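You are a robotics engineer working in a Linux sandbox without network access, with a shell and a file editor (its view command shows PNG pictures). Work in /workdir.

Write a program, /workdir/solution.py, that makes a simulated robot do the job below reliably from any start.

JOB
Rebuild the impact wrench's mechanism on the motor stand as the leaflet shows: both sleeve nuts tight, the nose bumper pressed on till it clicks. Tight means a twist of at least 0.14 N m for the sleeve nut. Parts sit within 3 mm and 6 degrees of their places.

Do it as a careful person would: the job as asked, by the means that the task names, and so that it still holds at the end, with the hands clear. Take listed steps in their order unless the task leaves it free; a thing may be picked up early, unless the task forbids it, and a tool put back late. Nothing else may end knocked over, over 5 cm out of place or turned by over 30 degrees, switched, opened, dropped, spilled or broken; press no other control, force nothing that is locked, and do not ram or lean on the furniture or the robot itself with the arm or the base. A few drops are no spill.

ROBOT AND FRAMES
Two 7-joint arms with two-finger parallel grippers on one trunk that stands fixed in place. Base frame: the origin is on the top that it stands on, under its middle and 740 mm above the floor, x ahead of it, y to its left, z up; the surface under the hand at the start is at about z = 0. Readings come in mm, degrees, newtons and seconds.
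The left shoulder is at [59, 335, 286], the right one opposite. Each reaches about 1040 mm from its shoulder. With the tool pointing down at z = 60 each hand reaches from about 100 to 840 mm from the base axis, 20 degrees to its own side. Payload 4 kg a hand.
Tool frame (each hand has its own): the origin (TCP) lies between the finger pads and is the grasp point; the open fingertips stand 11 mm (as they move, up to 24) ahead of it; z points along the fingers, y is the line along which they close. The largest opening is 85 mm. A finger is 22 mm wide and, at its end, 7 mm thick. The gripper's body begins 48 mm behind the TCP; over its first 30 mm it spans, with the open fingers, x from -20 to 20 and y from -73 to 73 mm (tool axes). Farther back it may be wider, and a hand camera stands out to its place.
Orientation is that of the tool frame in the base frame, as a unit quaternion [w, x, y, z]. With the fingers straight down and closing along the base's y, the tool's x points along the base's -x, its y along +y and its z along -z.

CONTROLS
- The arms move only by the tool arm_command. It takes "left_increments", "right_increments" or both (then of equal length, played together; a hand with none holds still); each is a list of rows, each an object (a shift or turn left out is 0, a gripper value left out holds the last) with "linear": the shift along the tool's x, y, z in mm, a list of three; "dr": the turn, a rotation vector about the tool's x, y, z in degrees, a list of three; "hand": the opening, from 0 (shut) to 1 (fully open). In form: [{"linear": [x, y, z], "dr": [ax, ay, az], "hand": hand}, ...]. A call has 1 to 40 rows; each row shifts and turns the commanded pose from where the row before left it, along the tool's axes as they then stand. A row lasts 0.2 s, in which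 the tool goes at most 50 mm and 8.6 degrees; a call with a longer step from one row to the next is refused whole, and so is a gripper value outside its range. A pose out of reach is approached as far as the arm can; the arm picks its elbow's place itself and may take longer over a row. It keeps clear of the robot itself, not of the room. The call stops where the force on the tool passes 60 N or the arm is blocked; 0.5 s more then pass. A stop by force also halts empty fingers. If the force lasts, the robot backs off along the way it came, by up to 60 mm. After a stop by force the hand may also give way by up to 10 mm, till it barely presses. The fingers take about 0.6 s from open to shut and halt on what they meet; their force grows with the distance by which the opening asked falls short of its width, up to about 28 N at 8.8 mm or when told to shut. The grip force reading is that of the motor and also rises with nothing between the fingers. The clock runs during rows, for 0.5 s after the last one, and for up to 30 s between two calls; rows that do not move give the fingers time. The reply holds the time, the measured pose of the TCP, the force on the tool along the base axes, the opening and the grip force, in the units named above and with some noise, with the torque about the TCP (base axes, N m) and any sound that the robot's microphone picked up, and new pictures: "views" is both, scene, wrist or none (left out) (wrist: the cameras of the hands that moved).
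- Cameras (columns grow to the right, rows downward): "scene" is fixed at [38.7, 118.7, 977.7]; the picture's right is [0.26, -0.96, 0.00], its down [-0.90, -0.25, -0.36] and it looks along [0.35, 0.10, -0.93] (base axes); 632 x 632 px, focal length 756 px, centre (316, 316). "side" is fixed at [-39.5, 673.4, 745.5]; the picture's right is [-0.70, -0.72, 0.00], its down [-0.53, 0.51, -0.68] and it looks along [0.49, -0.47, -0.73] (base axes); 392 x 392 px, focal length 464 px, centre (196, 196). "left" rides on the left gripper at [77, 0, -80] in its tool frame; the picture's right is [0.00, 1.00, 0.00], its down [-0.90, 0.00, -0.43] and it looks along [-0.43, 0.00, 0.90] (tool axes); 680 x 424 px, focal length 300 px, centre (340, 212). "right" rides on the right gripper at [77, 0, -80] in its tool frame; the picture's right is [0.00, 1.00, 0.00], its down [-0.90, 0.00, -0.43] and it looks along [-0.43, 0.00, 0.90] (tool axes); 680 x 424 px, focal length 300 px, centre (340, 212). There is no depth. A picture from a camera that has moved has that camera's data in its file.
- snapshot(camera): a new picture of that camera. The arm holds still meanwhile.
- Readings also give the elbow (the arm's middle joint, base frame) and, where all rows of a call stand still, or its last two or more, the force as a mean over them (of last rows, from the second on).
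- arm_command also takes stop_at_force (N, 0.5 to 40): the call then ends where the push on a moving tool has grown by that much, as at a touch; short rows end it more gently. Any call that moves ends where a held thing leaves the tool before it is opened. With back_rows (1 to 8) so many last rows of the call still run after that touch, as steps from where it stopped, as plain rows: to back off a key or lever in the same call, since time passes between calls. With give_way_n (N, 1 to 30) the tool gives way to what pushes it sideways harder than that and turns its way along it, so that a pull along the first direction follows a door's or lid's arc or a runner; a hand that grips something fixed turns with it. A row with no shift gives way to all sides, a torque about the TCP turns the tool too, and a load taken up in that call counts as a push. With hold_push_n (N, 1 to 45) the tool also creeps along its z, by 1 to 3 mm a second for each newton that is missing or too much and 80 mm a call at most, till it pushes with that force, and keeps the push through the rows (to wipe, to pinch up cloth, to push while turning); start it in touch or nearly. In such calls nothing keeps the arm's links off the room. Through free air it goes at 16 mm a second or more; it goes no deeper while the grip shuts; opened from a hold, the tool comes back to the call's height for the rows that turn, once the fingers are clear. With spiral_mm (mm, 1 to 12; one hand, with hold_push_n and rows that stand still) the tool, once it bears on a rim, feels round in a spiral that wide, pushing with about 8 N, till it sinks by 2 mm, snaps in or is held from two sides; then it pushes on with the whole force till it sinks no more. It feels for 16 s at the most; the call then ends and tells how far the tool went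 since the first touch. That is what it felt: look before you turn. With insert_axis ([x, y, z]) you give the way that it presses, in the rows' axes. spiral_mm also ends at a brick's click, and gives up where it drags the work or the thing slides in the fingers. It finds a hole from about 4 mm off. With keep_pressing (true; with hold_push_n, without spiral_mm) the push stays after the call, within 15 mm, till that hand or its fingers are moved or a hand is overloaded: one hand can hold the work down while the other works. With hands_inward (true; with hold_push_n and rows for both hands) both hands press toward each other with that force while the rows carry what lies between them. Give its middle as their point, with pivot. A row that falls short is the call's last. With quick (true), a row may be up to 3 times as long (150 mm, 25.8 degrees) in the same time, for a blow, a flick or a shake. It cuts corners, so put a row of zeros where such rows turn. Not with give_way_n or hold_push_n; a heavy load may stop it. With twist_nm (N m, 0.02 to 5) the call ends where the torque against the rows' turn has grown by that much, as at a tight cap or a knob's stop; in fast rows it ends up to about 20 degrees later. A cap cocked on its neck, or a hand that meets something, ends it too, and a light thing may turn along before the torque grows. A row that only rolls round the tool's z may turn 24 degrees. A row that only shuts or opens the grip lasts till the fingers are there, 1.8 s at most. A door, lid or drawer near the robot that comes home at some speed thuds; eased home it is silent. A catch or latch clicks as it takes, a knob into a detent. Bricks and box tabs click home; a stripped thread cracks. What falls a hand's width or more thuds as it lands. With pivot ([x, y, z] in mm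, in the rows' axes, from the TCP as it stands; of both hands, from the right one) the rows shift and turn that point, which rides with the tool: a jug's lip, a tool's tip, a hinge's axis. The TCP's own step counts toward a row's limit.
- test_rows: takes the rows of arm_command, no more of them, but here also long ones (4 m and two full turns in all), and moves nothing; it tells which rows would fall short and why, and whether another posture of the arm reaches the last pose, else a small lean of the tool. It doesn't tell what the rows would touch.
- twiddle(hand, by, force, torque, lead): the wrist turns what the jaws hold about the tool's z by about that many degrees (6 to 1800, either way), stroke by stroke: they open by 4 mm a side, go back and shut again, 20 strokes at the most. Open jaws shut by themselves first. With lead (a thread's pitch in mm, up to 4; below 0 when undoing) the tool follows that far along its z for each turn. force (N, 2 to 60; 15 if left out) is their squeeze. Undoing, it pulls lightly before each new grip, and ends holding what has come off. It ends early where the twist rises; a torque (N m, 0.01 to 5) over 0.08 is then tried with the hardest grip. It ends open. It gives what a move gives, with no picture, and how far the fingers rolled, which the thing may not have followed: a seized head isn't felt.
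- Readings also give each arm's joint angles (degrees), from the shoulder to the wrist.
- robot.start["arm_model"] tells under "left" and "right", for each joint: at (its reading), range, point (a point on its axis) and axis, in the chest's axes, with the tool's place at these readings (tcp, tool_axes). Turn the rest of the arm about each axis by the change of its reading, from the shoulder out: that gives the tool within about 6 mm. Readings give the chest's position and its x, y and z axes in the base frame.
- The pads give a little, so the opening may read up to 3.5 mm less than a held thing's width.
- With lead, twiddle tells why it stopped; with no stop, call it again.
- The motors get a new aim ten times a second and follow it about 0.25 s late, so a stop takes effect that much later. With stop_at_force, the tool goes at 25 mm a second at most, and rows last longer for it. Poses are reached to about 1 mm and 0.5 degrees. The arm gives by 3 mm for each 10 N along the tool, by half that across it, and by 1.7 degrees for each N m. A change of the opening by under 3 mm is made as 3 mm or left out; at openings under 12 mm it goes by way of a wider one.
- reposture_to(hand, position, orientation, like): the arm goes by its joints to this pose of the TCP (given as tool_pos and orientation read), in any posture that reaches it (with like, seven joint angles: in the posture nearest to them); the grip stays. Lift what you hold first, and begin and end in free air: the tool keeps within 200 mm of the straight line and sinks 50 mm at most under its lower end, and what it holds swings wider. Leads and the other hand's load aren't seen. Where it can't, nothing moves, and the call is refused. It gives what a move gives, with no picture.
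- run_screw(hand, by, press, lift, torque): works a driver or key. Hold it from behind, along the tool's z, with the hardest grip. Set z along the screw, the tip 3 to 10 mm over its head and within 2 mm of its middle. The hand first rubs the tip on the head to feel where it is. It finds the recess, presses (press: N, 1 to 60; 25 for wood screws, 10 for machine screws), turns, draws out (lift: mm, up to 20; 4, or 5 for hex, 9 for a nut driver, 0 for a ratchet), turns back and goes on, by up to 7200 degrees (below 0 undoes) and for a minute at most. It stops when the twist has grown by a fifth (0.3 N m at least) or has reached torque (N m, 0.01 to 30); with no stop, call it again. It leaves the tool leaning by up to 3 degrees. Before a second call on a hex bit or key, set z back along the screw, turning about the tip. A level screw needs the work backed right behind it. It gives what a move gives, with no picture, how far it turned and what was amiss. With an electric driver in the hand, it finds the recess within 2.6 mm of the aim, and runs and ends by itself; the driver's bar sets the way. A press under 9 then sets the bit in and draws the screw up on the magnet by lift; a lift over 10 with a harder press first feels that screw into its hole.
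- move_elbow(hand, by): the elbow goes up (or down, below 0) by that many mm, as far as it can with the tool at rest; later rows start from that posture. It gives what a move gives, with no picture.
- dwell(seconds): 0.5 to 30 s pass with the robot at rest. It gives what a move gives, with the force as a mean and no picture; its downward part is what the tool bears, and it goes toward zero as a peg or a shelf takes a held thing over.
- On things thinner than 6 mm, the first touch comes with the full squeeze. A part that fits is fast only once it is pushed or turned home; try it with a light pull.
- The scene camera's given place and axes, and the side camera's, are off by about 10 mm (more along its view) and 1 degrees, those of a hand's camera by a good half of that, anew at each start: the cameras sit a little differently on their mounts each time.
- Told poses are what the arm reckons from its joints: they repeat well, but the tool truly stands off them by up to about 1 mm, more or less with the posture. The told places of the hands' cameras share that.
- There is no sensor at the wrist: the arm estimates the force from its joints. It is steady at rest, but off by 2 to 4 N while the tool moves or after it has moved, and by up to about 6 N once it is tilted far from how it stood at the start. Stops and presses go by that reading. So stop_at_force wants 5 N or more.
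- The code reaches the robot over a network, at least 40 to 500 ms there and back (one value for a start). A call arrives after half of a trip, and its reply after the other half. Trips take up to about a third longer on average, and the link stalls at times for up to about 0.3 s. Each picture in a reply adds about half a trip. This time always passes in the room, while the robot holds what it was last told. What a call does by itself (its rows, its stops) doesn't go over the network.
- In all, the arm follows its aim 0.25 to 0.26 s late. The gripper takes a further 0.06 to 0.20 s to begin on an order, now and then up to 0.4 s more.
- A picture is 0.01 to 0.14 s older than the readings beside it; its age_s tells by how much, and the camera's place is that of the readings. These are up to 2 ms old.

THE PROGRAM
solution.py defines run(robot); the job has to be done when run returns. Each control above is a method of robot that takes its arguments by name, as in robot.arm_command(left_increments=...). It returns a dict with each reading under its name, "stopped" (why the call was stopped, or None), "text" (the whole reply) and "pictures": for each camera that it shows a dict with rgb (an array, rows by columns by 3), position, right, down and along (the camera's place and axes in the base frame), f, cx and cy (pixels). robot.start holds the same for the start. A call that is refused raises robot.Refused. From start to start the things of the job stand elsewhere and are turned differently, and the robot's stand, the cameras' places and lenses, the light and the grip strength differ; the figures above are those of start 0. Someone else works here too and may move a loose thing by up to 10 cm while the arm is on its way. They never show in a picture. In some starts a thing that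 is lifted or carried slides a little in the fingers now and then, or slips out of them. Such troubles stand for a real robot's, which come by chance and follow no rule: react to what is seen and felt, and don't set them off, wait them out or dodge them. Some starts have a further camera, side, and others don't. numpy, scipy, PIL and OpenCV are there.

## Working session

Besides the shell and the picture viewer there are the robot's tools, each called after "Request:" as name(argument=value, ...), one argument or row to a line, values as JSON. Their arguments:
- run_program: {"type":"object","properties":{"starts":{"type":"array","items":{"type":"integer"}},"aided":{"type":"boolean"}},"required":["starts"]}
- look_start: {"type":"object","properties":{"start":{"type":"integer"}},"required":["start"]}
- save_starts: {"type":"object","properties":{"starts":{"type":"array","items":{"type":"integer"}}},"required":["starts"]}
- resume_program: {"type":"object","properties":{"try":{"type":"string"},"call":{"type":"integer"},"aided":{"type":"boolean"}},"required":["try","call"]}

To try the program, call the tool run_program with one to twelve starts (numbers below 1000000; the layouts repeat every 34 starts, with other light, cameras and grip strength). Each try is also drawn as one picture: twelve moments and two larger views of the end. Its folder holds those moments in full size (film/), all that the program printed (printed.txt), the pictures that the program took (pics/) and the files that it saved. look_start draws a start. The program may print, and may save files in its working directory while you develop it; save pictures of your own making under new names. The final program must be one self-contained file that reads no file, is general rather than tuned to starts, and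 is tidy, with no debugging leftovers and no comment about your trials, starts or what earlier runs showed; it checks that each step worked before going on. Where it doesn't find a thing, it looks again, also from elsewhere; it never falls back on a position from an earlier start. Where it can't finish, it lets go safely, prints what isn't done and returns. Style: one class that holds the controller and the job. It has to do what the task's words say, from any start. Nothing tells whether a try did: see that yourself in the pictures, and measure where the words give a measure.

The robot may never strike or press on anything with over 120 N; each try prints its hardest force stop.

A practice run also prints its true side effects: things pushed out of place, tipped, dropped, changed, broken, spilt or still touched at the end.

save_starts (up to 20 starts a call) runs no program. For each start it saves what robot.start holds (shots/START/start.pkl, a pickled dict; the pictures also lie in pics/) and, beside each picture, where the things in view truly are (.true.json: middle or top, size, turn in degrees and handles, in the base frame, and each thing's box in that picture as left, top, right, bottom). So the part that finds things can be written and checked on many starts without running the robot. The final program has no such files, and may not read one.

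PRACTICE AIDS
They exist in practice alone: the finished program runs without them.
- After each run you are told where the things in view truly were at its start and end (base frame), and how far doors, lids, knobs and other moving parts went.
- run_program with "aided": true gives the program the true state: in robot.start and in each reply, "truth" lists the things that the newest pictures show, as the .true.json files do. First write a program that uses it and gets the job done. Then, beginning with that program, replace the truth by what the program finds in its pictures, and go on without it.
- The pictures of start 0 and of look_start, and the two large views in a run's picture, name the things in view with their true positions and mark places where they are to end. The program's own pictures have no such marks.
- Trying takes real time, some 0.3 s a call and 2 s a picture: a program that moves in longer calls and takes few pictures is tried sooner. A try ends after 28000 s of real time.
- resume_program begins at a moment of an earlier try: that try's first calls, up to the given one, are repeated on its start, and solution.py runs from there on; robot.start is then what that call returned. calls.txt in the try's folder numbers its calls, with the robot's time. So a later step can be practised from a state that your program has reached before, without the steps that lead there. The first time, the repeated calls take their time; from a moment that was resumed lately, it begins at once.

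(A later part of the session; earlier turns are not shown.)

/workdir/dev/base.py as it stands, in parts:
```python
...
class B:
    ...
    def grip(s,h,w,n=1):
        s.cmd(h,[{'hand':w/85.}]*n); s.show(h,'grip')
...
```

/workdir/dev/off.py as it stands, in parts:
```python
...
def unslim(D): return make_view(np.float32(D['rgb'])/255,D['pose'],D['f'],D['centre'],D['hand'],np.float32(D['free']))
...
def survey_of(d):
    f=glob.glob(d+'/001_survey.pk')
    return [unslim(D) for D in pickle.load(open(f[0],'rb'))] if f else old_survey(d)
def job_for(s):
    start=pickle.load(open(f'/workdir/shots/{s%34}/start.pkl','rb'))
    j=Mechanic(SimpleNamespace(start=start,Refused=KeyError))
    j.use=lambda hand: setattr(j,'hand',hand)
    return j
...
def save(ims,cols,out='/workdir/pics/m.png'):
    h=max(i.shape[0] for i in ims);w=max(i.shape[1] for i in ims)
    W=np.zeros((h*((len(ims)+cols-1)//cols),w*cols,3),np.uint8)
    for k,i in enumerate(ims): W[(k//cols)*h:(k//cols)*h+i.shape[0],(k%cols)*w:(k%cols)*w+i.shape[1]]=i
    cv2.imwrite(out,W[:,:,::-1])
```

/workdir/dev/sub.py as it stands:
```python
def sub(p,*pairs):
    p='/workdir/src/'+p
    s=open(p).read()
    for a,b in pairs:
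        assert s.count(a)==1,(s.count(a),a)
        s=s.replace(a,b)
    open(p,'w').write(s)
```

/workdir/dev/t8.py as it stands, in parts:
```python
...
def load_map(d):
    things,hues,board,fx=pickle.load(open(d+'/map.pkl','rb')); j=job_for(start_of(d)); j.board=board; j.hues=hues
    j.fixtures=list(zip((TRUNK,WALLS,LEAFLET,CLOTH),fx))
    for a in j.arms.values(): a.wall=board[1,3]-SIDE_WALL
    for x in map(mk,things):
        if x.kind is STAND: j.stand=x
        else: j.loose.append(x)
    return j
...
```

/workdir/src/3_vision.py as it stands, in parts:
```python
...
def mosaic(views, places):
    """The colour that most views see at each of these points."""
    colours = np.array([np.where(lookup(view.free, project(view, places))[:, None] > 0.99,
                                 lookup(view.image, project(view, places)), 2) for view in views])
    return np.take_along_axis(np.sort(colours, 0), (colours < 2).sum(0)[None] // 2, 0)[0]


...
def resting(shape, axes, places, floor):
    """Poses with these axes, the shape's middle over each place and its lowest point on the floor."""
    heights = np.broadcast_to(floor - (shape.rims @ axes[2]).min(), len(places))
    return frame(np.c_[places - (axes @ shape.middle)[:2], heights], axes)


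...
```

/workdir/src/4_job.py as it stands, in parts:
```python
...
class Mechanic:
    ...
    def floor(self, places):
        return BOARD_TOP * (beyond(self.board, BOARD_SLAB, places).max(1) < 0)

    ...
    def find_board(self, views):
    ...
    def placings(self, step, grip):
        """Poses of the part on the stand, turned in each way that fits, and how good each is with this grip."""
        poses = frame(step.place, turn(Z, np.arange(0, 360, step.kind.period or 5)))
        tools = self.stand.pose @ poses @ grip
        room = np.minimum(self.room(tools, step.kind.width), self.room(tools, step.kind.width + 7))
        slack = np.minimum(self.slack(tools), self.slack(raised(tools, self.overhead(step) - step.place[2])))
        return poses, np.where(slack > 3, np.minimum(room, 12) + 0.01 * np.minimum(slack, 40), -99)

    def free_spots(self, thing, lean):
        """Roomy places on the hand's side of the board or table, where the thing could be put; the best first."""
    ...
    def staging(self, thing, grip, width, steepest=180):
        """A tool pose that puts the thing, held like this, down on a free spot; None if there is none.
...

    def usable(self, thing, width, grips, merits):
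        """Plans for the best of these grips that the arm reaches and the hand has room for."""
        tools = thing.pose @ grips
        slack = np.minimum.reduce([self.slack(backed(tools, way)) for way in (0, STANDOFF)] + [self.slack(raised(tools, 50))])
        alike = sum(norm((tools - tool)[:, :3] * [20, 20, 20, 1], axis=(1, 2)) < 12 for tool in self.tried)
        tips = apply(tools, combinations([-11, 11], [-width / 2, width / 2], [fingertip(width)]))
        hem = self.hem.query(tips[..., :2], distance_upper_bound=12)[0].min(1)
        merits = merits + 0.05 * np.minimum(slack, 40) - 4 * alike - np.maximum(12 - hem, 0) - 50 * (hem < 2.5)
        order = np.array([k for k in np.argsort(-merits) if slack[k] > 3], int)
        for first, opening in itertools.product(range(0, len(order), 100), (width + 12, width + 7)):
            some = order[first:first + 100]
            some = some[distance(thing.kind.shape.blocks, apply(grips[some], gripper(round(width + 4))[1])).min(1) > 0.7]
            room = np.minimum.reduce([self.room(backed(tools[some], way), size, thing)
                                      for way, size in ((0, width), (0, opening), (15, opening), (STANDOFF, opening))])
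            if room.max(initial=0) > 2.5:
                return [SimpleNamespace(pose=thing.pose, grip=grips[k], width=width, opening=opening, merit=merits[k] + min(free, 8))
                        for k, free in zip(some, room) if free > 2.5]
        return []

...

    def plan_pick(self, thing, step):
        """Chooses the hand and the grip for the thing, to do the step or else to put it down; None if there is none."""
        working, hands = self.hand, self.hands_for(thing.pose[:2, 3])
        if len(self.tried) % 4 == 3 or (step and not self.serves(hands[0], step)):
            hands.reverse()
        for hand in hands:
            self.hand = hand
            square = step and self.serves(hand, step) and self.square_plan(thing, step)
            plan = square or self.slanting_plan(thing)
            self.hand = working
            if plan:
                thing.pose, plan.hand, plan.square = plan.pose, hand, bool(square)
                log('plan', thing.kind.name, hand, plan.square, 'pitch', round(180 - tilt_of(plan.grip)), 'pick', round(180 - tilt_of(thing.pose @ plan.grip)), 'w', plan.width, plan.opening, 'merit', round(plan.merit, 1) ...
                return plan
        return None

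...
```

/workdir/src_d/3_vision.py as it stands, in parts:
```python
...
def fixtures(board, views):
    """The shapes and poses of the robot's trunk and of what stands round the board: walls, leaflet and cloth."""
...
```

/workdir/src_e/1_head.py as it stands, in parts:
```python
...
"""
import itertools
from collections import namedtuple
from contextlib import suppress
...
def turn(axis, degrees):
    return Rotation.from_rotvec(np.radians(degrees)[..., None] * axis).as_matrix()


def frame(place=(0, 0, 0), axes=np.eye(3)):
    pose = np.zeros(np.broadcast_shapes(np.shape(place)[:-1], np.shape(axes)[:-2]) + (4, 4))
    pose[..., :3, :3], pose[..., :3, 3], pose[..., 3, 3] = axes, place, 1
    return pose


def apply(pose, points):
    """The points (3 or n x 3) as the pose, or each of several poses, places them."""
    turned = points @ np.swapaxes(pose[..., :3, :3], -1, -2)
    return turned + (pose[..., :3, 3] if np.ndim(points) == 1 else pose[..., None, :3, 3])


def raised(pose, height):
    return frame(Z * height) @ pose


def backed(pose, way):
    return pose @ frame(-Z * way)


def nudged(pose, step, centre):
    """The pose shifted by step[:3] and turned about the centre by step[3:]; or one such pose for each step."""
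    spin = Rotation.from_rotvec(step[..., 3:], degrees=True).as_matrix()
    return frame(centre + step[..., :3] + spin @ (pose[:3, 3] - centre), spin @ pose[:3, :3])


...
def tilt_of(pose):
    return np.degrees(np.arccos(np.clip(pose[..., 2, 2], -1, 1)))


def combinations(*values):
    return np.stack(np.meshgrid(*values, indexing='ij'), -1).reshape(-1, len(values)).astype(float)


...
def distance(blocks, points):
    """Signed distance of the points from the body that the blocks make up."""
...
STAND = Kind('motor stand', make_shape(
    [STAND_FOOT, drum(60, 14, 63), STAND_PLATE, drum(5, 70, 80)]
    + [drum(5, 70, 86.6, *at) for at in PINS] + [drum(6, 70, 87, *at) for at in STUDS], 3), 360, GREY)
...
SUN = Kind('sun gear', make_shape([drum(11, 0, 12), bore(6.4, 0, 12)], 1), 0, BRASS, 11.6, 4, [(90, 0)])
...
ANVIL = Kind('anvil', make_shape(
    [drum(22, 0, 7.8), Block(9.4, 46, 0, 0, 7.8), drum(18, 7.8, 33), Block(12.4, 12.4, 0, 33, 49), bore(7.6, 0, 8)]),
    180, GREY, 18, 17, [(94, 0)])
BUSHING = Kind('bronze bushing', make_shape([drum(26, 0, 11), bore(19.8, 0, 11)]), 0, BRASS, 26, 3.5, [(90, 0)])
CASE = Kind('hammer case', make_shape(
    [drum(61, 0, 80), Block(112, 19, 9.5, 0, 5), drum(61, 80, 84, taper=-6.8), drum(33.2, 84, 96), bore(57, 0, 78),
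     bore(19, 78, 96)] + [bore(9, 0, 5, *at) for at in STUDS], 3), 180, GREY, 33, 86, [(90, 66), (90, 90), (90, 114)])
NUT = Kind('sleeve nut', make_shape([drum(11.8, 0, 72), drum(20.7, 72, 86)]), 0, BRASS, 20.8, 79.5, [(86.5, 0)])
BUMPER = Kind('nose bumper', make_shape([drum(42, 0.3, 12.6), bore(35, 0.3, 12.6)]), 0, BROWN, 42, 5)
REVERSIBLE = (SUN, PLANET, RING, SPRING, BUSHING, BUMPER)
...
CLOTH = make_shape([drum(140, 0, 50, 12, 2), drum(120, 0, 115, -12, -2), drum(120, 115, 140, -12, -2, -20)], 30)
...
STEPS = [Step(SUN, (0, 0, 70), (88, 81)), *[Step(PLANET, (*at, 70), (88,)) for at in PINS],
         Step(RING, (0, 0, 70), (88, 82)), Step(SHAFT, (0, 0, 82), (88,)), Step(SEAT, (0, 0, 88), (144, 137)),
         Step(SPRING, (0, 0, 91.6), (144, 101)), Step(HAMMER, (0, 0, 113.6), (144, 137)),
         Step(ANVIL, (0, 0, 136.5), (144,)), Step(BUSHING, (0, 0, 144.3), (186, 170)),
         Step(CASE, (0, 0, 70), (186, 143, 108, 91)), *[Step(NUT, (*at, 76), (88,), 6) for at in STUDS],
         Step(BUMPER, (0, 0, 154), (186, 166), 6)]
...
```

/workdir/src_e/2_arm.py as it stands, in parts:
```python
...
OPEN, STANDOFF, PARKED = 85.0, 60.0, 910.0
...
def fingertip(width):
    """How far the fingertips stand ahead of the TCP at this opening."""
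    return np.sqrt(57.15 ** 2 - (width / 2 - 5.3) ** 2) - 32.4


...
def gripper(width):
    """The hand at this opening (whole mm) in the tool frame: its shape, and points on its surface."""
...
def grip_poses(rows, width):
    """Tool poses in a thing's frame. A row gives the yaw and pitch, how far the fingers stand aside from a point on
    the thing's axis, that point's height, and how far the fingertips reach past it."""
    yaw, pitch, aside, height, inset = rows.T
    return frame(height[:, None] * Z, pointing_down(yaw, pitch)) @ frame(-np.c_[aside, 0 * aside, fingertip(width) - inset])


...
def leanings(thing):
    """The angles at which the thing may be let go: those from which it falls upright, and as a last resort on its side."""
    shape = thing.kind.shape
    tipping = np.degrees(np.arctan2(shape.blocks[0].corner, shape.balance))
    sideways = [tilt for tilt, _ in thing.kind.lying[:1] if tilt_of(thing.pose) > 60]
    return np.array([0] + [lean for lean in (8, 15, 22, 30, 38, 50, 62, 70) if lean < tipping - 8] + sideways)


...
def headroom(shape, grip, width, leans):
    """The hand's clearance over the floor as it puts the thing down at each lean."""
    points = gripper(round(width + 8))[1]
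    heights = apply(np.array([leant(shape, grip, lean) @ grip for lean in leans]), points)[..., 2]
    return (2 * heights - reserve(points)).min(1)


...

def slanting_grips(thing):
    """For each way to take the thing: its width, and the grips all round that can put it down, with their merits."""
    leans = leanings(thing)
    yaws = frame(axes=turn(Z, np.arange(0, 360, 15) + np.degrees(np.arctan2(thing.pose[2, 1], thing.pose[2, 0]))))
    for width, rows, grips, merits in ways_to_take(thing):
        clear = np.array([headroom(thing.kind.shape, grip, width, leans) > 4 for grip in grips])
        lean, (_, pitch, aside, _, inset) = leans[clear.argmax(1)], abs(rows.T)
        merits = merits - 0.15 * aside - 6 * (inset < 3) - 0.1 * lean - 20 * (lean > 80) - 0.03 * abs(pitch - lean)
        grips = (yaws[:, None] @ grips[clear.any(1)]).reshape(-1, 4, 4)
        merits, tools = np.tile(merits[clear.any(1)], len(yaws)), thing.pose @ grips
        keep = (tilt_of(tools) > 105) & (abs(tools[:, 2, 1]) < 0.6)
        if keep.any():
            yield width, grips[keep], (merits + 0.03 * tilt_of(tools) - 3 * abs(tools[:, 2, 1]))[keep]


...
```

View /workdir/pics/m.png

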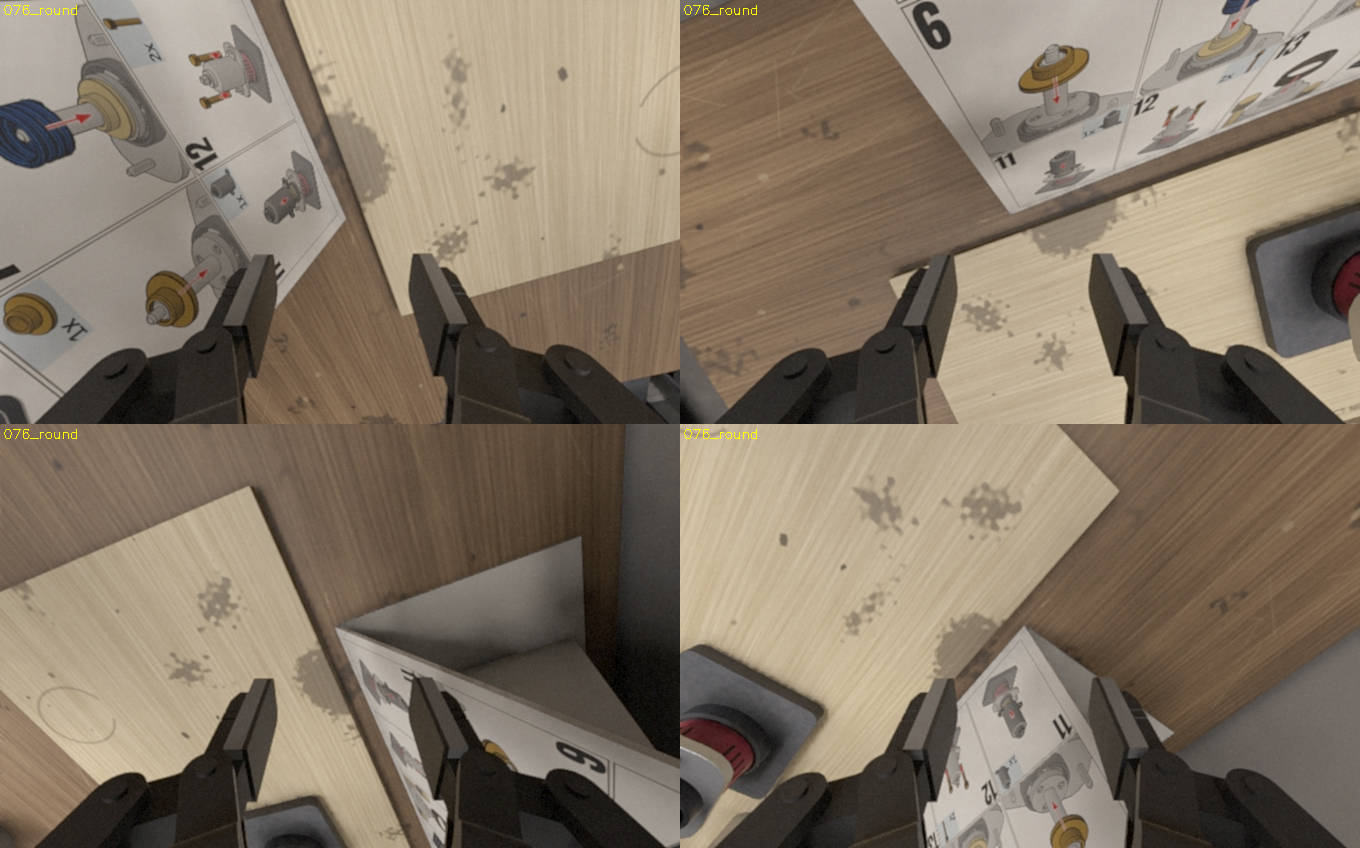

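```bash
cd /workdir && cat > dev/t32.py <<'E'
exec(open('/workdir/dev/off.py').read())
d='/workdir/runs/036_start44'
KINDS={s.kind.name:s.kind for s in STEPS}; KINDS[STAND.name]=STAND
j=job_for(44); S=survey_of(d); j.find_board(S)
D=pickle.load(open(d+'/tf.pkl','rb'))
for n,p,m in D['true']:
    x=SimpleNamespace(kind=KINDS[n],pose=p,views=[],merit=1,vague=False)
    if x.kind is STAND: j.stand=x
    elif x.kind in (CASE,NUT,BUMPER,BUSHING): j.loose.append(x)
load=lambda n:[unslim(D) for D in pickle.load(open(glob.glob(f'{d}/{n}*.pk')[0],'rb'))]
pose=pickle.load(open('/workdir/dev/anvil44.pk','rb'))
x=SimpleNamespace(kind=ANVIL,pose=pose,views=[],merit=1,vague=False); j.loose.append(x)
if __name__=='__main__' and len(sys.argv)==1:
  j.hand='right'; best=None
  for width,grips,merits in slanting_grips(x):
    tools=pose@grips
    slack=np.minimum.reduce([j.slack(backed(tools,w)) for w in (0,STANDOFF)]+[j.slack(raised(tools,50))])
    ok=slack>3; own=np.array([distance(ANVIL.shape.blocks,apply(g,gripper(round(width+4))[1])).min()>.7 for g in grips])
    t=tools[ok&own]; op=width+7
    room=np.minimum.reduce([j.room(backed(t,way),size,x) for way,size in ((0,width),(0,op),(15,op),(STANDOFF,op))]) if len(t) else np.zeros(0)
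    fx=j.fixtures; j.fixtures=fx[:3]
    room2=np.minimum.reduce([j.room(backed(t,way),size,x) for way,size in ((0,width),(0,op),(15,op),(STANDOFF,op))]) if len(t) else np.zeros(0)
    j.fixtures=fx
    print(width,len(grips),ok.sum(),own.sum(),(ok&own).sum(),np.sort(room)[-5:],np.sort(room2)[-5:],(room2>2.5).sum())
    if width==18: best=t[room.argmax()]
  c=apply(pose,ANVIL.shape.middle); xs,ys=np.arange(-100,70,.25)+c[0],np.arange(-140,60,.25)+c[1]
  im=np.uint8(255*np.clip(mosaic(load('082')[:2]+load('079')[:2],combinations(xs,ys,[8])),0,1).reshape(len(xs),len(ys),3)**.6).copy()
  px=lambda q:(int((q[1]-ys[0])*4),int((q[0]-xs[0])*4))
  for q in j.hem.data: cv2.circle(im,px(q),1,(255,0,0),-1)
  for q in apply(pose,ANVIL.shape.rims): cv2.circle(im,px(q),1,(0,255,0),-1)
  for q in apply(j.fixtures[3][1],CLOTH.rims): cv2.circle(im,px(q),3,(0,255,255),-1)
  G=gripper(25)[1]; A=apply(best,G)
  for q in A[A[:,2]<120]: cv2.circle(im,px(q),1,(255,255,255),-1)
  for q in A[G[:,2]>fingertip(25)-1]: cv2.circle(im,px(q),2,(255,255,0),-1)
  print(tilt_of(best)); save([im],1)
E
python3 dev/t32.py
```

```text
board [ 367.   -134.79   -0.  ]
cloth [ -50. -500.    0.]
22 905 462 0 0 [] [] 0
18 2820 1240 1489 558 [7.3  7.93 7.93 8.05 9.22] [17.02 17.08 17.08 18.59 18.59] 213
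138.62285721532794
```

View /workdir/pics/m.png

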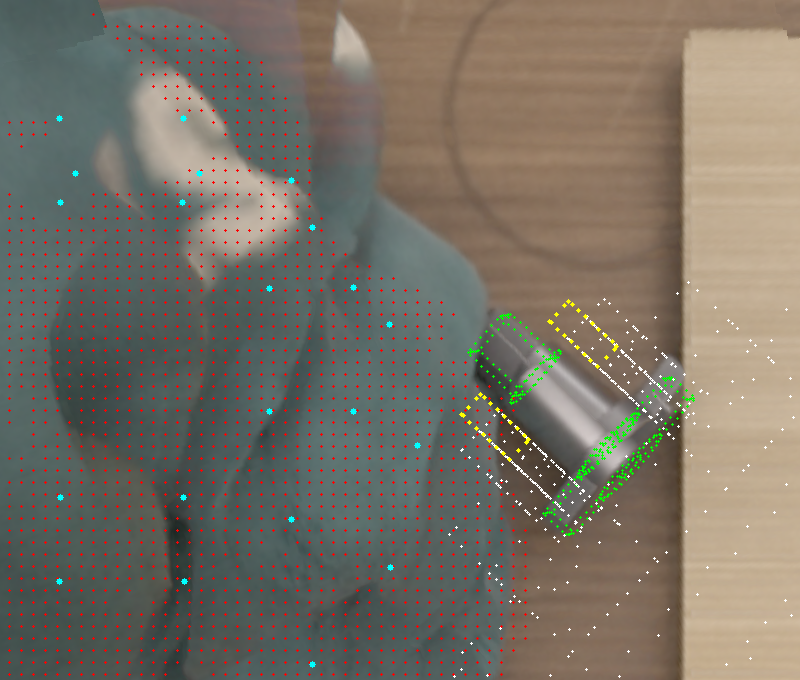

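```bash
cd /workdir && cat > dev/t33.py <<'E'
import sys; sys.argv.append('lib')
exec(open('/workdir/dev/t32.py').read())
j.hand='right'
print('leanings',leanings(x))
for width,grips,merits in slanting_grips(x):
    P=j.usable(x,width,grips,merits); print(width,len(P))
    for p in sorted(P,key=lambda p:-p.merit)[:8]:
        L=leanings(x); print('  pitch',round(180-tilt_of(p.grip)),'pick',round(180-tilt_of(x.pose@p.grip)),round(p.merit,1),p.opening,headroom(ANVIL.shape,p.grip,width,L).round(1),j.staging(x,p.grip,width) is not None)
print(j.free_spots(x,94).round()[:30].tolist())
E
python3 dev/t33.py
```

```text
board [ 367.   -134.79   -0.  ]
cloth [ -50. -500.    0.]
leanings [ 0  8 15 22 94]
22 0
18 1
  pitch 140 pick 41 -31.4 30 [-593.4 -524.2 -455.4 -380.     6.6] False
[[327.0, -435.0, 12.0], [367.0, -435.0, 12.0], [427.0, -435.0, 12.0], [407.0, -415.0, 12.0], [427.0, -415.0, 12.0], [347.0, -415.0, 12.0], [507.0, -575.0, 0.0], [467.0, -575.0, 0.0]]
```

```bash
cd /workdir && cat dev/t19.py && cat dev/t3.py | head -20 && cat dev/t21.py | head -30
```

```text
# random fallen things: length of the chain of put-downs
import sys; args=sys.argv[1:]; sys.argv[1:]=['lib']
exec(open('/workdir/dev/t8.py').read())
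rng=np.random.default_rng(int(args[0])); N=int(args[1]); names=args[2:]
maps=[os.path.dirname(f) for f in sorted(glob.glob('/workdir/runs/*/map.pkl'))]
def chain(j,x,step):
    out=[]
    for _ in range(5):
        p=j.plan_pick(x,step)
        if p is None:
            why=[]
            for h in SIDE:
                j.hand=h; pl=[q for a in slanting_grips(x) for q in j.usable(x,*a)]
                why.append([(round(180-tilt_of(q.grip)),round(q.merit)) for q in sorted(pl,key=lambda q:-q.merit)[:20:10]])
            return out+[why,'NONE']
        if p.square: return out
        g=j.staging(x,p.grip,p.width); pose=g@inverse(p.grip)
        out.append((j.hand[0],round(180-tilt_of(p.grip)),round(tilt_of(pose)),*(pose[:2,3]-j.board[:2,3]).round().astype(int).tolist()))
        if tilt_of(pose)<80:
            place=apply(pose,x.kind.shape.middle)[None,:2]
            pose=resting(x.kind.shape,Rotation.align_vectors([Z],[pose[:3,2]])[0].as_matrix()@pose[:3,:3],place,j.floor(place))[0]
        x.pose=pose
    return out+['LOOP']
for name in names:
  k=[i for i,s in enumerate(STEPS) if name in s.kind.name][0]; step=STEPS[k]; lens=[]; t0=time.time()
  while len(lens)<N:
    d=maps[rng.integers(len(maps))]; j=load_map(d)
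    if len(j.loose)<15: continue
    for s in STEPS[:k]:
        x=j.nearest(s); j.miss(x); x.pose=j.stand.pose@frame(s.place); j.built.append(x)
    if step.kind not in [t.kind for t in j.loose]: continue
    x=j.nearest(step); sh=x.kind.shape
    place=j.board[None,:2,3]+rng.uniform([-210,-430],[150,430])
    out=beyond(j.board,BOARD_SLAB,place).max()
    if -sh.reach<out<sh.reach: continue
    tilt,roll=x.kind.lying[rng.integers(len(x.kind.lying))]
    x.pose=resting(sh,turn(Z,rng.uniform(0,360))@turn(Y,tilt)@turn(Z,roll),place,j.floor(place))[0]
    if j.gaps(apply(x.pose,sh.rims),x).min()<2: continue
    p0=(place[0]-j.board[:2,3]).round(); gap=j.gaps(apply(x.pose,sh.rims),x).min(); t=time.time(); c=chain(j,x,step); lens.append(len(c) if c[-1] not in('NONE','LOOP') else c[-1])
    if len(c)>2 or c[-1] in('NONE','LOOP'): print('  ',name,d[-8:],p0,tilt,round(gap),c,round(time.time()-t),'s',flush=True)
  print(name,lens,round(time.time()-t0),'s',flush=True)
exec(open('/workdir/dev/off.py').read())
K={k.name:k for k in [STAND]+[s.kind for s in STEPS]}
def crop(view,shape,pose,label,size=200,dots=True):
    E=project(view,apply(pose,visible_edges(shape,pose,view,())[0]))
    if len(E)<3: return np.zeros((size,size,3),np.uint8)
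    c=(E.min(0)+E.max(0))/2; h=max((E.max(0)-E.min(0)).max()/2*1.5,20); s=size/2/h; M=np.array([[s,0,size/2-s*c[0]],[0,s,size/2-s*c[1]]])
    im=(255*np.clip(cv2.warpAffine(view.image,M,(size,size),flags=cv2.INTER_CUBIC),0,1)**.7).astype(np.uint8)
    if dots:
        for u in (E@M[:,:2].T+M[:,2])[::2]: cv2.circle(im,(int(round(u[0])),int(round(u[1]))),0,(0,255,0),-1)
    cv2.putText(im,label,(2,12),0,.4,(255,255,0),1); return im
def mk(t): return SimpleNamespace(kind=K[t[0]],pose=t[1],merit=t[2],vague=False)
if __name__=='__main__' and len(sys.argv)>1 and sys.argv[1]=='go':
  ims=[]
  for d in ['014_start2','014_start27','010_start3','010_start22']:
    d='/workdir/runs/'+d; V=survey_of(d); allc,things,hues,board=pickle.load(open(d+'/cands.pkl','rb'))
    things=[mk(t) for t in things]
    false=sorted([x for x in map(mk,allc) if not any(overlapping(x,o) for o in things)],key=lambda x:-x.merit)[:4]
    for x in false+[t for t in things if t.kind in (HAMMER,BUMPER,ANVIL)]:
        v=views_of(apply(x.pose,x.kind.shape.middle),V)[0]
        ims.append(crop(v,x.kind.shape,x.pose,f'{x.kind.name[-8:]} {x.merit:.2f} {x.pose[0,3]:.0f},{x.pose[1,3]:.0f}'))
import sys; args=sys.argv[1:]; sys.argv[1:]=['lib']
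exec(open('/workdir/dev/t8.py').read())
j=load_map('/workdir/'+args[0])
for step in STEPS:
    x=j.nearest(step)
    if args[1] in step.kind.name and (len(args)<3 or norm(x.pose[:2,3]-eval(args[2]))<20): break
    j.miss(x); x.pose=j.stand.pose@frame(step.place); j.built.append(x)
print(x.pose.round(2))
for h in SIDE:
    j.hand=h
    for width,grips,merits in slanting_grips(x):
        tools=x.pose@grips
        slack=np.minimum.reduce([j.slack(backed(tools,w)) for w in (0,STANDOFF)]+[j.slack(raised(tools,50))])
        room=np.concatenate([np.minimum.reduce([j.room(backed(tools[k:k+100],w),s,x) for w,s in((0,width),(0,width+7),(15,width+7),(STANDOFF,width+7))]) for k in range(0,len(tools),100)])
        print(h,width,len(grips),'slack ok',(slack>3).sum(),'room ok',(room>2.5).sum(),'both',((slack>3)&(room>2.5)).sum())
        k=np.flatnonzero(room>2.5); k=k[np.argsort(-slack[k])][:4]
        for i in k: print('   ',round(180-tilt_of(grips[i])),round(180-tilt_of(tools[i])),slack[i].round(1),room[i].round(1),posture(j.arms[h],tools[i:i+1]).joints[0].round(),merits[i].round(1))
        k=np.flatnonzero(slack>3); k=k[np.argsort(-room[k])][:4]
        for i in k: print('   r',round(180-tilt_of(grips[i])),round(180-tilt_of(tools[i])),slack[i].round(1),room[i].round(1),posture(j.arms[h],tools[i:i+1]).joints[0].round(),merits[i].round(1))
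```

```bash
cd /workdir && python3 --version && python3 - <<'E'
exec(open('/workdir/dev/sub.py').read())
s=open('/workdir/src/4_job.py').read()
a=s.index("    def usable(self"); b=s.index("    def plan_pick(self")
new='''    def usable(self, thing, pose, width, grips, merits):
        """Plans for those grips on the thing in this pose that the arm reaches and the hand has room for; the best come early."""
        tools = pose @ grips
        slack = np.minimum.reduce([self.slack(backed(tools, way)) for way in (0, STANDOFF)] + [self.slack(raised(tools, 50))])
        alike = sum(norm((tools - tool)[:, :3] * [20, 20, 20, 1], axis=(1, 2)) < 12 for tool in self.tried)
        tips = apply(tools, combinations([-11, -4, 4, 11], [-width / 2, width / 2], [fingertip(width)]))
        hem = self.hem.query(tips[..., :2], distance_upper_bound=12)[0]
        merits = merits + 0.05 * np.minimum(slack, 40) - 4 * alike - np.maximum(12 - hem.min(1), 0) - 30 * (hem < 2.5).sum(1)
        order = np.array([k for k in np.argsort(-merits) if slack[k] > 3], int)
        for first in range(0, len(order), 100):
            some, plans = order[first:first + 100], []
            some = some[distance(thing.kind.shape.blocks, apply(grips[some], gripper(round(width + 4))[1])).min(1) > 0.7]
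            for opening, most in ((width + 12, 8), (width + 7, 2.5)):
                room = np.minimum.reduce([self.room(backed(tools[some], way), size, thing)
                                          for way, size in ((0, width), (0, opening), (15, opening), (STANDOFF, opening))])
                plans += [SimpleNamespace(pose=pose, grip=grips[k], width=width, opening=opening, merit=merits[k] + min(free, most))
                          for k, free in zip(some, room) if free > 2.5]
                some = some[room <= 2.5]
            yield from sorted(plans, key=lambda plan: -plan.merit)

    def square_plan(self, thing, step):
        """The best grip from straight above that also serves to put the part on; None if there is none."""
        kind = thing.kind
        grips = grip_poses(combinations(range(0, 360, 10), [0], [8 * (kind is SUN)], [kind.tip], [0]), kind.width)
        plans = list(self.usable(thing, thing.pose, kind.width, grips, 0)) if tilt_of(thing.pose) < 2 else []
        for plan in plans if kind.period else ():
            plan.merit += self.placings(step, plan.grip)[1].max()
        return max((plan for plan in plans if plan.merit > 0), key=lambda plan: plan.merit, default=None)

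    def slanting_plan(self, thing):
        """The best grip by which the thing can be stood on a free spot; None if there is none. Few of any slant are tried."""
        poses, tally = [thing.pose], defaultdict(itertools.count)
        if thing.kind in REVERSIBLE and tilt_of(thing.pose) > 60:
            poses.append(thing.pose @ frame(2 * thing.kind.shape.middle, turn(X, 180)))
        plans = heapq.merge(*(self.usable(thing, pose, *way) for pose in poses for way in slanting_grips(thing, pose)),
                            key=lambda plan: -plan.merit)
        varied = (plan for plan in plans if next(tally[(plan.width, *np.round(6 * plan.grip[2, :3]))]) < 4)
        while some := list(itertools.islice(varied, 16)):
            for steepest, plan in itertools.product((80, 180), some):
                if self.staging(thing, plan.grip, plan.width, steepest) is not None:
                    return plan
        return None

'''
open('/workdir/src/4_job.py','w').write(s[:a]+new+s[b:])
sub('2_arm.py',('def slanting_grips(thing):\n    """For each way to take the thing: its width','def slanting_grips(thing, pose):\n    """For each way to take the thing in this pose: its width'),
("np.arctan2(thing.pose[2, 1], thing.pose[2, 0])","np.arctan2(pose[2, 1], pose[2, 0])"),("len(yaws)), thing.pose @ grips","len(yaws)), pose @ grips"))
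sub('1_head.py',("import itertools\nfrom collections import namedtuple","import heapq\nimport itertools\nfrom collections import defaultdict, namedtuple"))
E
python3 build.py
cat > dev/t33.py <<'E'
import sys; sys.argv.append('lib')
exec(open('/workdir/dev/t32.py').read())
VERB[0]=False
def chain(j,x,step):
    out=[]
    for _ in range(5):
        p=j.plan_pick(x,step)
        if p is None: return out+['NONE']
        if p.square: return out
        j.hand=p.hand; g=j.staging(x,p.grip,p.width); pose=g@inverse(p.grip)
        out.append((j.hand[0],round(180-tilt_of(p.grip)),round(180-tilt_of(x.pose@p.grip)),round(p.merit),round(tilt_of(pose)),*pose[:2,3].round().astype(int).tolist()))
        if tilt_of(pose)<80:
            place=apply(pose,x.kind.shape.middle)[None,:2]
            pose=resting(x.kind.shape,Rotation.align_vectors([Z],[pose[:3,2]])[0].as_matrix()@pose[:3,:3],place,j.floor(place))[0]
        x.pose=pose
    return out+['LOOP']
rng=np.random.default_rng(0)
for k in range(6):
    x.pose=nudged(pose,rng.normal(size=6)*[1,1,.2,1.5,1.5,2]*(k>0),apply(pose,ANVIL.shape.middle)); t=time.time()
    print(chain(j,x,STEPS[9]),round(time.time()-t),flush=True)
E
python3 dev/t33.py
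```

```text
Python 3.13.15
dev 1715 lines
board [ 367.   -134.79   -0.  ]
cloth [ -50. -500.    0.]
[('r', 110, 18, -64, 94, 377, -412), ('r', 60, 34, 7, 15, 371, -440)] 3
[('r', 130, 32, -63, 94, 435, -458), ('r', 70, 24, 8, 15, 431, -420)] 4
[('r', 130, 32, -61, 94, 427, -459), ('r', 70, 24, 8, 22, 415, -459)] 4
[('r', 130, 29, -64, 94, 428, -459), ('r', 70, 24, 7, 22, 433, -462)] 4
[('r', 130, 32, -64, 94, 427, -459), ('r', 70, 24, 8, 22, 415, -459)] 4
[('r', 110, 18, -64, 94, 377, -412), ('r', 60, 34, 7, 15, 371, -440)] 2
```

```bash
cd /workdir && python3 - <<'E'
s=open('dev/t8.py').read().replace("j.hues=hues\n","j.hues=hues; j.hem=KDTree(np.zeros((0,2)))\n",1); open('dev/t8.py','w').write(s)
s=open('dev/t19.py').read().replace("for a in slanting_grips(x) for q in j.usable(x,*a)","for a in slanting_grips(x,x.pose) for q in j.usable(x,x.pose,*a)").replace("        g=j.staging(x,p.grip","        j.hand=p.hand; g=j.staging(x,p.grip"); open('dev/t19.py','w').write(s)
E
export OMP_NUM_THREADS=1 OPENBLAS_NUM_THREADS=1
(timeout 540 python3 dev/t19.py 1 10 anvil planet "spring seat" bushing bumper > /tmp/a.txt 2>&1 & timeout 540 python3 dev/t19.py 2 8 shaft "impact" case nut ring > /tmp/b.txt 2>&1; wait); cut -c1-260 /tmp/a.txt /tmp/b.txt
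```

```text
   anvil _start24 [ -16. -146.] 94 6 [[[], []], 'NONE'] 17 s
   anvil _start27 [   3. -206.] 94 6 [[[], []], 'NONE'] 13 s
anvil [1, 'NONE', 2, 1, 1, 1, 1, 'NONE', 1, 1] 45 s
   planet _start21 [-111. -424.] 90 15 [[[], []], 'NONE'] 14 s
planet [1, 1, 'NONE', 1, 1, 1, 1, 1, 1, 1] 70 s
   spring seat _start14 [-172.  115.] 132 30 [[[], [(140, -19), (140, -25)]], 'NONE'] 6 s
spring seat ['NONE', 1, 1, 2, 1, 1, 1, 1, 1, 1] 28 s
bushing [1, 1, 1, 1, 1, 1, 1, 1, 1, 1] 48 s
Traceback (most recent call last):
  File "/workdir/dev/t19.py", line 36, in <module>
    tilt,roll=x.kind.lying[rng.integers(len(x.kind.lying))]
                           ~~~~~~~~~~~~^^^^^^^^^^^^^^^^^^^
  File "numpy/random/_generator.pyx", line 677, in numpy.random._generator.Generator.integers
  File "numpy/random/_bounded_integers.pyx", line 1334, in numpy.random._bounded_integers._rand_int64
ValueError: high <= 0
shaft [1, 1, 1, 1, 1, 1, 2, 1] 19 s
impact [1, 1, 1, 1, 2, 2, 2, 1] 33 s
case [1, 1, 1, 1, 1, 1, 1, 1] 21 s
nut [1, 1, 1, 1, 1, 1, 1, 2] 27 s
Traceback (most recent call last):
  File "/workdir/dev/t19.py", line 36, in <module>
    tilt,roll=x.kind.lying[rng.integers(len(x.kind.lying))]
                           ~~~~~~~~~~~~^^^^^^^^^^^^^^^^^^^
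  File "numpy/random/_generator.pyx", line 677, in numpy.random._generator.Generator.integers
  File "numpy/random/_bounded_integers.pyx", line 1334, in numpy.random._bounded_integers._rand_int64
ValueError: high <= 0
```

Request:
run_program(
  starts=[78,112,97,40],
)

```text
start 78: the program ran to its end; ended at 1631 s after 632 calls; force stops 0; side effects: none; picture: runs/037_start78/film.png
truly, at the start (base frame, mm): motor stand middle [381.0, -136.0, 57.0], turned -90.0 degrees; sun gear middle [283.0, 64.0, 18.0], turned -150.0 degrees; planet gear middle [177.0, 34.0, 6.0], turned 141.0 degrees; planet gear middle [236.0, 125.0, 18.0], turned -127.0 degrees; planet gear middle [374.0, 272.0, 6.0], turned -51.0 degrees; ring gear middle [358.0, 9.0, 18.0], turned -90.0 degrees; cam shaft middle [358.0, 99.0, 43.0], turned -90.0 degrees; spring seat middle [316.0, 244.0, 7.0], turned 12.0 degrees; hammer spring middle [476.0, -75.0, 23.0], turned 133.0 degrees; impact hammer middle [430.0, 72.0, 26.0], turned 121.0 degrees; square drive anvil middle [315.0, -528.0, 10.0], turned -66.0 degrees; bronze bushing middle [151.0, -174.0, 6.0], turned -36.0 degrees; hammer case middle [450.0, -283.0, 60.0], turned 97.0 degrees; sleeve nut middle [358.0, -276.0, 55.0], turned -90.0 degrees; sleeve nut middle [358.0, -346.0, 55.0], turned -90.0 degrees; nose bumper middle [211.0, -314.0, 13.0], turned 157.0 degrees
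truly, at the end (base frame, mm): motor stand middle [381.0, -136.0, 57.0], turned -90.0 degrees; planet gear middle [396.0, -137.0, 88.0], turned 153.0 degrees; planet gear middle [374.0, -124.0, 88.0], turned -50.0 degrees; planet gear middle [374.0, -149.0, 88.0], turned 150.0 degrees; ring gear middle [382.0, -137.0, 88.0], turned -125.0 degrees; cam shaft middle [382.0, -136.0, 125.0], turned 150.0 degrees; spring seat middle [382.0, -137.0, 106.0], turned -122.0 degrees; hammer spring middle [382.0, -137.0, 115.0], turned 72.0 degrees; impact hammer middle [382.0, -137.0, 140.0], turned -89.0 degrees; square drive anvil middle [382.0, -137.0, 172.0], turned 90.0 degrees; bronze bushing middle [382.0, -137.0, 161.0], turned -56.0 degrees; hammer case middle [381.0, -137.0, 130.0], turned 89.0 degrees; sleeve nut middle [381.0, -90.0, 131.0], turned 32.0 degrees; sleeve nut middle [381.0, -182.0, 131.0], turned 6.0 degrees; nose bumper middle [381.0, -137.0, 173.0], turned -158.0 degrees
anvil: it slipped out of the fingers
Done.

start 112: the program ran to its end; ended at 2003 s after 781 calls; force stops 0; side effects: none; picture: runs/037_start112/film.png
truly, at the start (base frame, mm): motor stand middle [381.0, -136.0, 57.0], turned -90.0 degrees; sun gear middle [283.0, 64.0, 18.0], turned -150.0 degrees; planet gear middle [177.0, 34.0, 6.0], turned 141.0 degrees; planet gear middle [236.0, 125.0, 18.0], turned -127.0 degrees; planet gear middle [374.0, 272.0, 6.0], turned -51.0 degrees; ring gear middle [358.0, 9.0, 18.0], turned -90.0 degrees; cam shaft middle [358.0, 99.0, 43.0], turned -90.0 degrees; spring seat middle [316.0, 244.0, 7.0], turned 12.0 degrees; hammer spring middle [476.0, -75.0, 23.0], turned 133.0 degrees; impact hammer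 middle [430.0, 72.0, 26.0], turned 121.0 degrees; square drive anvil middle [315.0, -528.0, 10.0], turned -66.0 degrees; bronze bushing middle [151.0, -174.0, 6.0], turned -36.0 degrees; hammer case middle [450.0, -283.0, 60.0], turned 97.0 degrees; sleeve nut middle [358.0, -276.0, 55.0], turned -90.0 degrees; sleeve nut middle [358.0, -346.0, 55.0], turned -90.0 degrees; nose bumper middle [212.0, -314.0, 13.0], turned 157.0 degrees
truly, at the end (base frame, mm): motor stand middle [381.0, -136.0, 57.0], turned -90.0 degrees; planet gear middle [395.0, -136.0, 88.0], turned 13.0 degrees; planet gear middle [374.0, -123.0, 88.0], turned -97.0 degrees; planet gear middle [374.0, -148.0, 88.0], turned 9.0 degrees; ring gear middle [381.0, -136.0, 88.0], turned -135.0 degrees; cam shaft middle [381.0, -136.0, 125.0], turned 150.0 degrees; spring seat middle [381.0, -136.0, 106.0], turned 140.0 degrees; hammer spring middle [381.0, -136.0, 115.0], turned -163.0 degrees; impact hammer middle [380.0, -136.0, 140.0], turned 94.0 degrees; square drive anvil middle [381.0, -136.0, 172.0], turned 91.0 degrees; bronze bushing middle [381.0, -135.0, 161.0], turned -56.0 degrees; hammer case middle [381.0, -136.0, 130.0], turned 90.0 degrees; sleeve nut middle [381.0, -90.0, 131.0], turned 135.0 degrees; sleeve nut middle [381.0, -182.0, 131.0], turned 5.0 degrees; nose bumper middle [381.0, -136.0, 173.0], turned 5.0 degrees
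cam shaft: it slid in the fingers
anvil: it slipped out of the fingers
anvil: it slid in the fingers
nose bumper: it slipped out of the fingers
Done.

start 97: the program ran to its end; ended at 2166 s after 804 calls; force stops 0; side effects: none; picture: runs/037_start97/film.png
truly, at the start (base frame, mm): motor stand middle [291.0, 63.0, 57.0], turned 54.0 degrees; sun gear middle [340.0, 403.0, 18.0], turned -59.0 degrees; planet gear middle [183.0, 363.0, 18.0], turned -135.0 degrees; planet gear middle [166.0, 228.0, 6.0], turned -43.0 degrees; planet gear middle [183.0, 317.0, 18.0], turned 84.0 degrees; ring gear middle [279.0, 229.0, 18.0], turned -98.0 degrees; cam shaft middle [423.0, 195.0, 43.0], turned 94.0 degrees; spring seat middle [257.0, 382.0, 19.0], turned 122.0 degrees; hammer spring middle [368.0, 195.0, 23.0], turned 109.0 degrees; impact hammer middle [401.0, 299.0, 26.0], turned -90.0 degrees; square drive anvil middle [178.0, -330.0, 10.0], turned 159.0 degrees; bronze bushing middle [166.0, -114.0, 12.0], turned 67.0 degrees; hammer case middle [396.0, -126.0, 60.0], turned -90.0 degrees; sleeve nut middle [308.0, -76.0, 55.0], turned -90.0 degrees; sleeve nut middle [308.0, -146.0, 55.0], turned -90.0 degrees; nose bumper middle [137.0, 16.0, 7.0], turned -86.0 degrees
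truly, at the end (base frame, mm): motor stand middle [291.0, 62.0, 57.0], turned 53.0 degrees; sun gear middle [291.0, 62.0, 88.0], turned -144.0 degrees; planet gear middle [304.0, 67.0, 88.0], turned 97.0 degrees; planet gear middle [280.0, 71.0, 88.0], turned -31.0 degrees; planet gear middle [289.0, 47.0, 88.0], turned -93.0 degrees; ring gear middle [291.0, 62.0, 88.0], turned -30.0 degrees; cam shaft middle [291.0, 62.0, 125.0], turned -66.0 degrees; spring seat middle [291.0, 62.0, 106.0], turned 104.0 degrees; hammer spring middle [290.0, 62.0, 115.0], turned -169.0 degrees; impact hammer middle [292.0, 61.0, 140.0], turned -123.0 degrees; square drive anvil middle [291.0, 62.0, 172.0], turned 53.0 degrees; bronze bushing middle [291.0, 62.0, 161.0], turned -84.0 degrees; hammer case middle [291.0, 63.0, 130.0], turned -127.0 degrees; sleeve nut middle [264.0, 25.0, 131.0], turned 118.0 degrees; sleeve nut middle [319.0, 99.0, 131.0], turned -78.0 degrees; nose bumper middle [291.0, 63.0, 173.0], turned -179.0 degrees
planet gear: it is no longer where it was
nose bumper: it slipped out of the fingers
Done.

start 40: the program ran to its end; ended at 1928 s after 739 calls; force stops 0; side effects: none; picture: runs/037_start40/film.png
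truly, at the start (base frame, mm): motor stand middle [366.0, -33.0, 57.0], turned -177.0 degrees; sun gear middle [310.0, 249.0, 18.0], turned -147.0 degrees; planet gear middle [191.0, 159.0, 6.0], turned 113.0 degrees; planet gear middle [229.0, 169.0, 18.0], turned 45.0 degrees; planet gear middle [214.0, 258.0, 6.0], turned -83.0 degrees; ring gear middle [358.0, 109.0, 18.0], turned -90.0 degrees; cam shaft middle [398.0, 193.0, 43.0], turned -48.0 degrees; spring seat middle [347.0, 295.0, 19.0], turned -169.0 degrees; hammer spring middle [425.0, 110.0, 23.0], turned 130.0 degrees; impact hammer middle [465.0, 173.0, 26.0], turned -95.0 degrees; square drive anvil middle [356.0, -429.0, 11.0], turned 37.0 degrees; bronze bushing middle [191.0, -69.0, 6.0], turned -84.0 degrees; hammer case middle [467.0, -202.0, 60.0], turned -101.0 degrees; sleeve nut middle [358.0, -176.0, 55.0], turned -90.0 degrees; sleeve nut middle [358.0, -246.0, 55.0], turned -90.0 degrees; nose bumper middle [123.0, -166.0, 7.0], turned 132.0 degrees
truly, at the end (base frame, mm): motor stand middle [366.0, -33.0, 57.0], turned -177.0 degrees; planet gear middle [353.0, -26.0, 88.0], turned -165.0 degrees; planet gear middle [367.0, -47.0, 88.0], turned 50.0 degrees; planet gear middle [378.0, -25.0, 88.0], turned -179.0 degrees; ring gear middle [366.0, -32.0, 88.0], turned 179.0 degrees; cam shaft middle [366.0, -32.0, 125.0], turned 63.0 degrees; spring seat middle [366.0, -32.0, 106.0], turned -107.0 degrees; hammer spring middle [366.0, -32.0, 115.0], turned 58.0 degrees; impact hammer middle [366.0, -32.0, 140.0], turned 180.0 degrees; square drive anvil middle [366.0, -32.0, 172.0], turned -178.0 degrees; bronze bushing middle [366.0, -33.0, 161.0], turned 120.0 degrees; hammer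 case middle [366.0, -33.0, 130.0], turned -176.0 degrees; sleeve nut middle [412.0, -30.0, 131.0], turned -109.0 degrees; sleeve nut middle [320.0, -35.0, 131.0], turned -50.0 degrees; nose bumper middle [366.0, -33.0, 173.0], turned 87.0 degrees
planet gear: the fingers closed on something else
Done.
```

```bash
cd /workdir && cat dev/ctx.sh; for r in 037_start40 036_start63 035_start66; do echo "== $r"; bash dev/ctx.sh $r "closed on something" 10 0 | cut -c1-190; grep -A28 "closed on something" runs/$r/log.txt | grep "^found\|^sight\|^plan" | head -3; done
```

```text
#!/bin/bash
# ctx.sh RUN PATTERN BEFORE AFTER
grep -v "  pic \|^  not\|^found.* 1\.[0-9]*$" /workdir/runs/$1/log.txt | grep -m${5:-1} -B$3 -A$4 "$2" | sed -e 's/ \[[-0-9. ]*\] F/ F/' -e 's/; the commanded.*//' -e 's/  */ /g' -e 's/arm_com/c/' -e "s/{'stop_at_force': 7}/feel/" -e 's/ j \[[-0-9, ]*\]//' | cut -c1-190
== 037_start40
===== planet gear
plan planet gear left False pitch 10 pick 10 w 14.9 26.9 merit 13.6
 > 240.1 l c 3 [366.6 -45.7 155.6] F [1.6, -0.2, -1.0] Tz -0.17 w 26.9 0.0 
travel [201.44 150.26 89.44] 156 False
 > 242.6 l c 8 [200.4 151.3 155.2] F [-0.5, -1.5, -0.2] Tz 0.08 w 26.9 0.0 
 > 244.2 l c 4 [200.7 150.4 88.8] F [0.6, -0.2, -0.2] Tz -0.03 w 26.9 0.0 
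sight planet gear [-0.18 -0.22 -0.01 -0. 0. -0.16] 0.96 0.96 0.15
 > 246.3 l c 3 [196.2 155. 52. ] F [2.0, -1.2, -1.7] Tz 0.14 w 26.9 0.1 
 > 248.7 l c 8 feel [193.7 157.1 30.7] F [1.6, 1.0, -0.8] Tz 0.22 w 26.9 0.0 
 > 250.6 l c 3 [193.6 157.3 30.7] F [1.6, 1.0, -0.8] Tz 0.24 w 0.0 28.3 
!!! the fingers closed on something else 
found planet gear [162.4 239.9   6. ] 0 1.16
plan planet gear left False pitch 20 pick 20 w 14.9 26.9 merit 8.8
sight planet gear [-0.14  0.11 -0.01  0.   -0.   -0.06] 0.77 0.77 0.15
== 036_start63
plan sun gear left True pitch 0 pick 0 w 11.6 23.6 merit 8.5
 > 140.2 l c 3 [330.3 289.5 239.3] F [0.2, -1.3, 1.0] Tz -0.05 w 23.7 0.1 
travel [347.62 401.38 100.74] 239 True
 > 144.8 l c 20 [340. 353.3 239.2] F [-0.3, 1.3, 0.0] Tz 0.04 w 23.7 0.0 
 > 148.3 l c 15 [347.6 401.4 239.5] F [-1.1, 1.3, 0.2] Tz -0.02 w 23.7 0.1 
 > 150.3 l c 7 [347.1 401.5 101. ] F [-0.9, -0.3, 2.3] Tz 0.11 w 23.7 0.1 
sight sun gear [-0.78 0.26 0. -0. 0. 0.02] 0.77 0.77
 > 151.6 l c 3 [346.2 401.3 62.5] F [0.1, 1.6, 0.4] Tz 0.06 w 23.7 0.0 
 > 153.8 l c 8 feel [346.2 401.2 40.7] F [-0.5, 0.0, 1.9] Tz -0.03 w 23.7 0.1 
 > 155.3 l c 3 [346.4 401.2 40.6] F [-0.4, 0.2, 2.0] Tz -0.03 w 0.0 23.3 
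!!! the fingers closed on something else 
found sun gear [313.3 325.4  17.9] 0 0.88
plan sun gear left True pitch 0 pick 0 w 11.6 23.6 merit 8.1
sight sun gear [-0.03  0.64  0.    0.   -0.    0.05] 0.83 0.84
== 035_start66
plan sun gear left False pitch 10 pick 10 w 11 23 merit 13.8
 > 133.6 l c 3 [329.6 290.6 240.5] F [-1.6, -0.5, -2.1] Tz 0.05 w 22.8 0.0 
travel [191.43 113.87 89.46] 240 False
 > 136.4 l c 7 [190.5 113.7 240.8] F [-0.8, -0.7, -0.3] Tz -0.06 w 22.8 0.1 
 > 137.3 l move_el 0 {'by': 100} [190.9 113.8 240.8] F [-0.6, -1.0, -1.5] Tz -0.08 w 22.8 0.0 
 > 139.5 l c 8 [191.5 113.9 89.3] F [0.5, 0.2, 0.5] Tz -0.01 w 22.8 0.1 
sight sun gear [-0.28 -0.36 -0.01 -0. 0. -0.05] 1.03 1.03
 > 140.9 l c 3 [187.9 119. 51.4] F [0.3, 0.3, -0.7] Tz 0.04 w 22.8 0.1 
 > 143.1 l c 8 feel [186.3 121.8 30.1] F [-0.7, -0.3, -1.4] Tz 0.0 w 22.8 0.1 
 > 144.7 l c 3 [186.3 121.8 30.1] F [-0.8, -0.3, -1.5] Tz 0.0 w 0.0 19.5 
!!! the fingers closed on something else 
found sun gear [202.  218.5   5.9] 0 1.0
plan sun gear left False pitch 20 pick 20 w 11 23 merit 12.2
sight sun gear [ 0.59  0.19  0.    0.    0.   -0.01] 0.86 0.91
```

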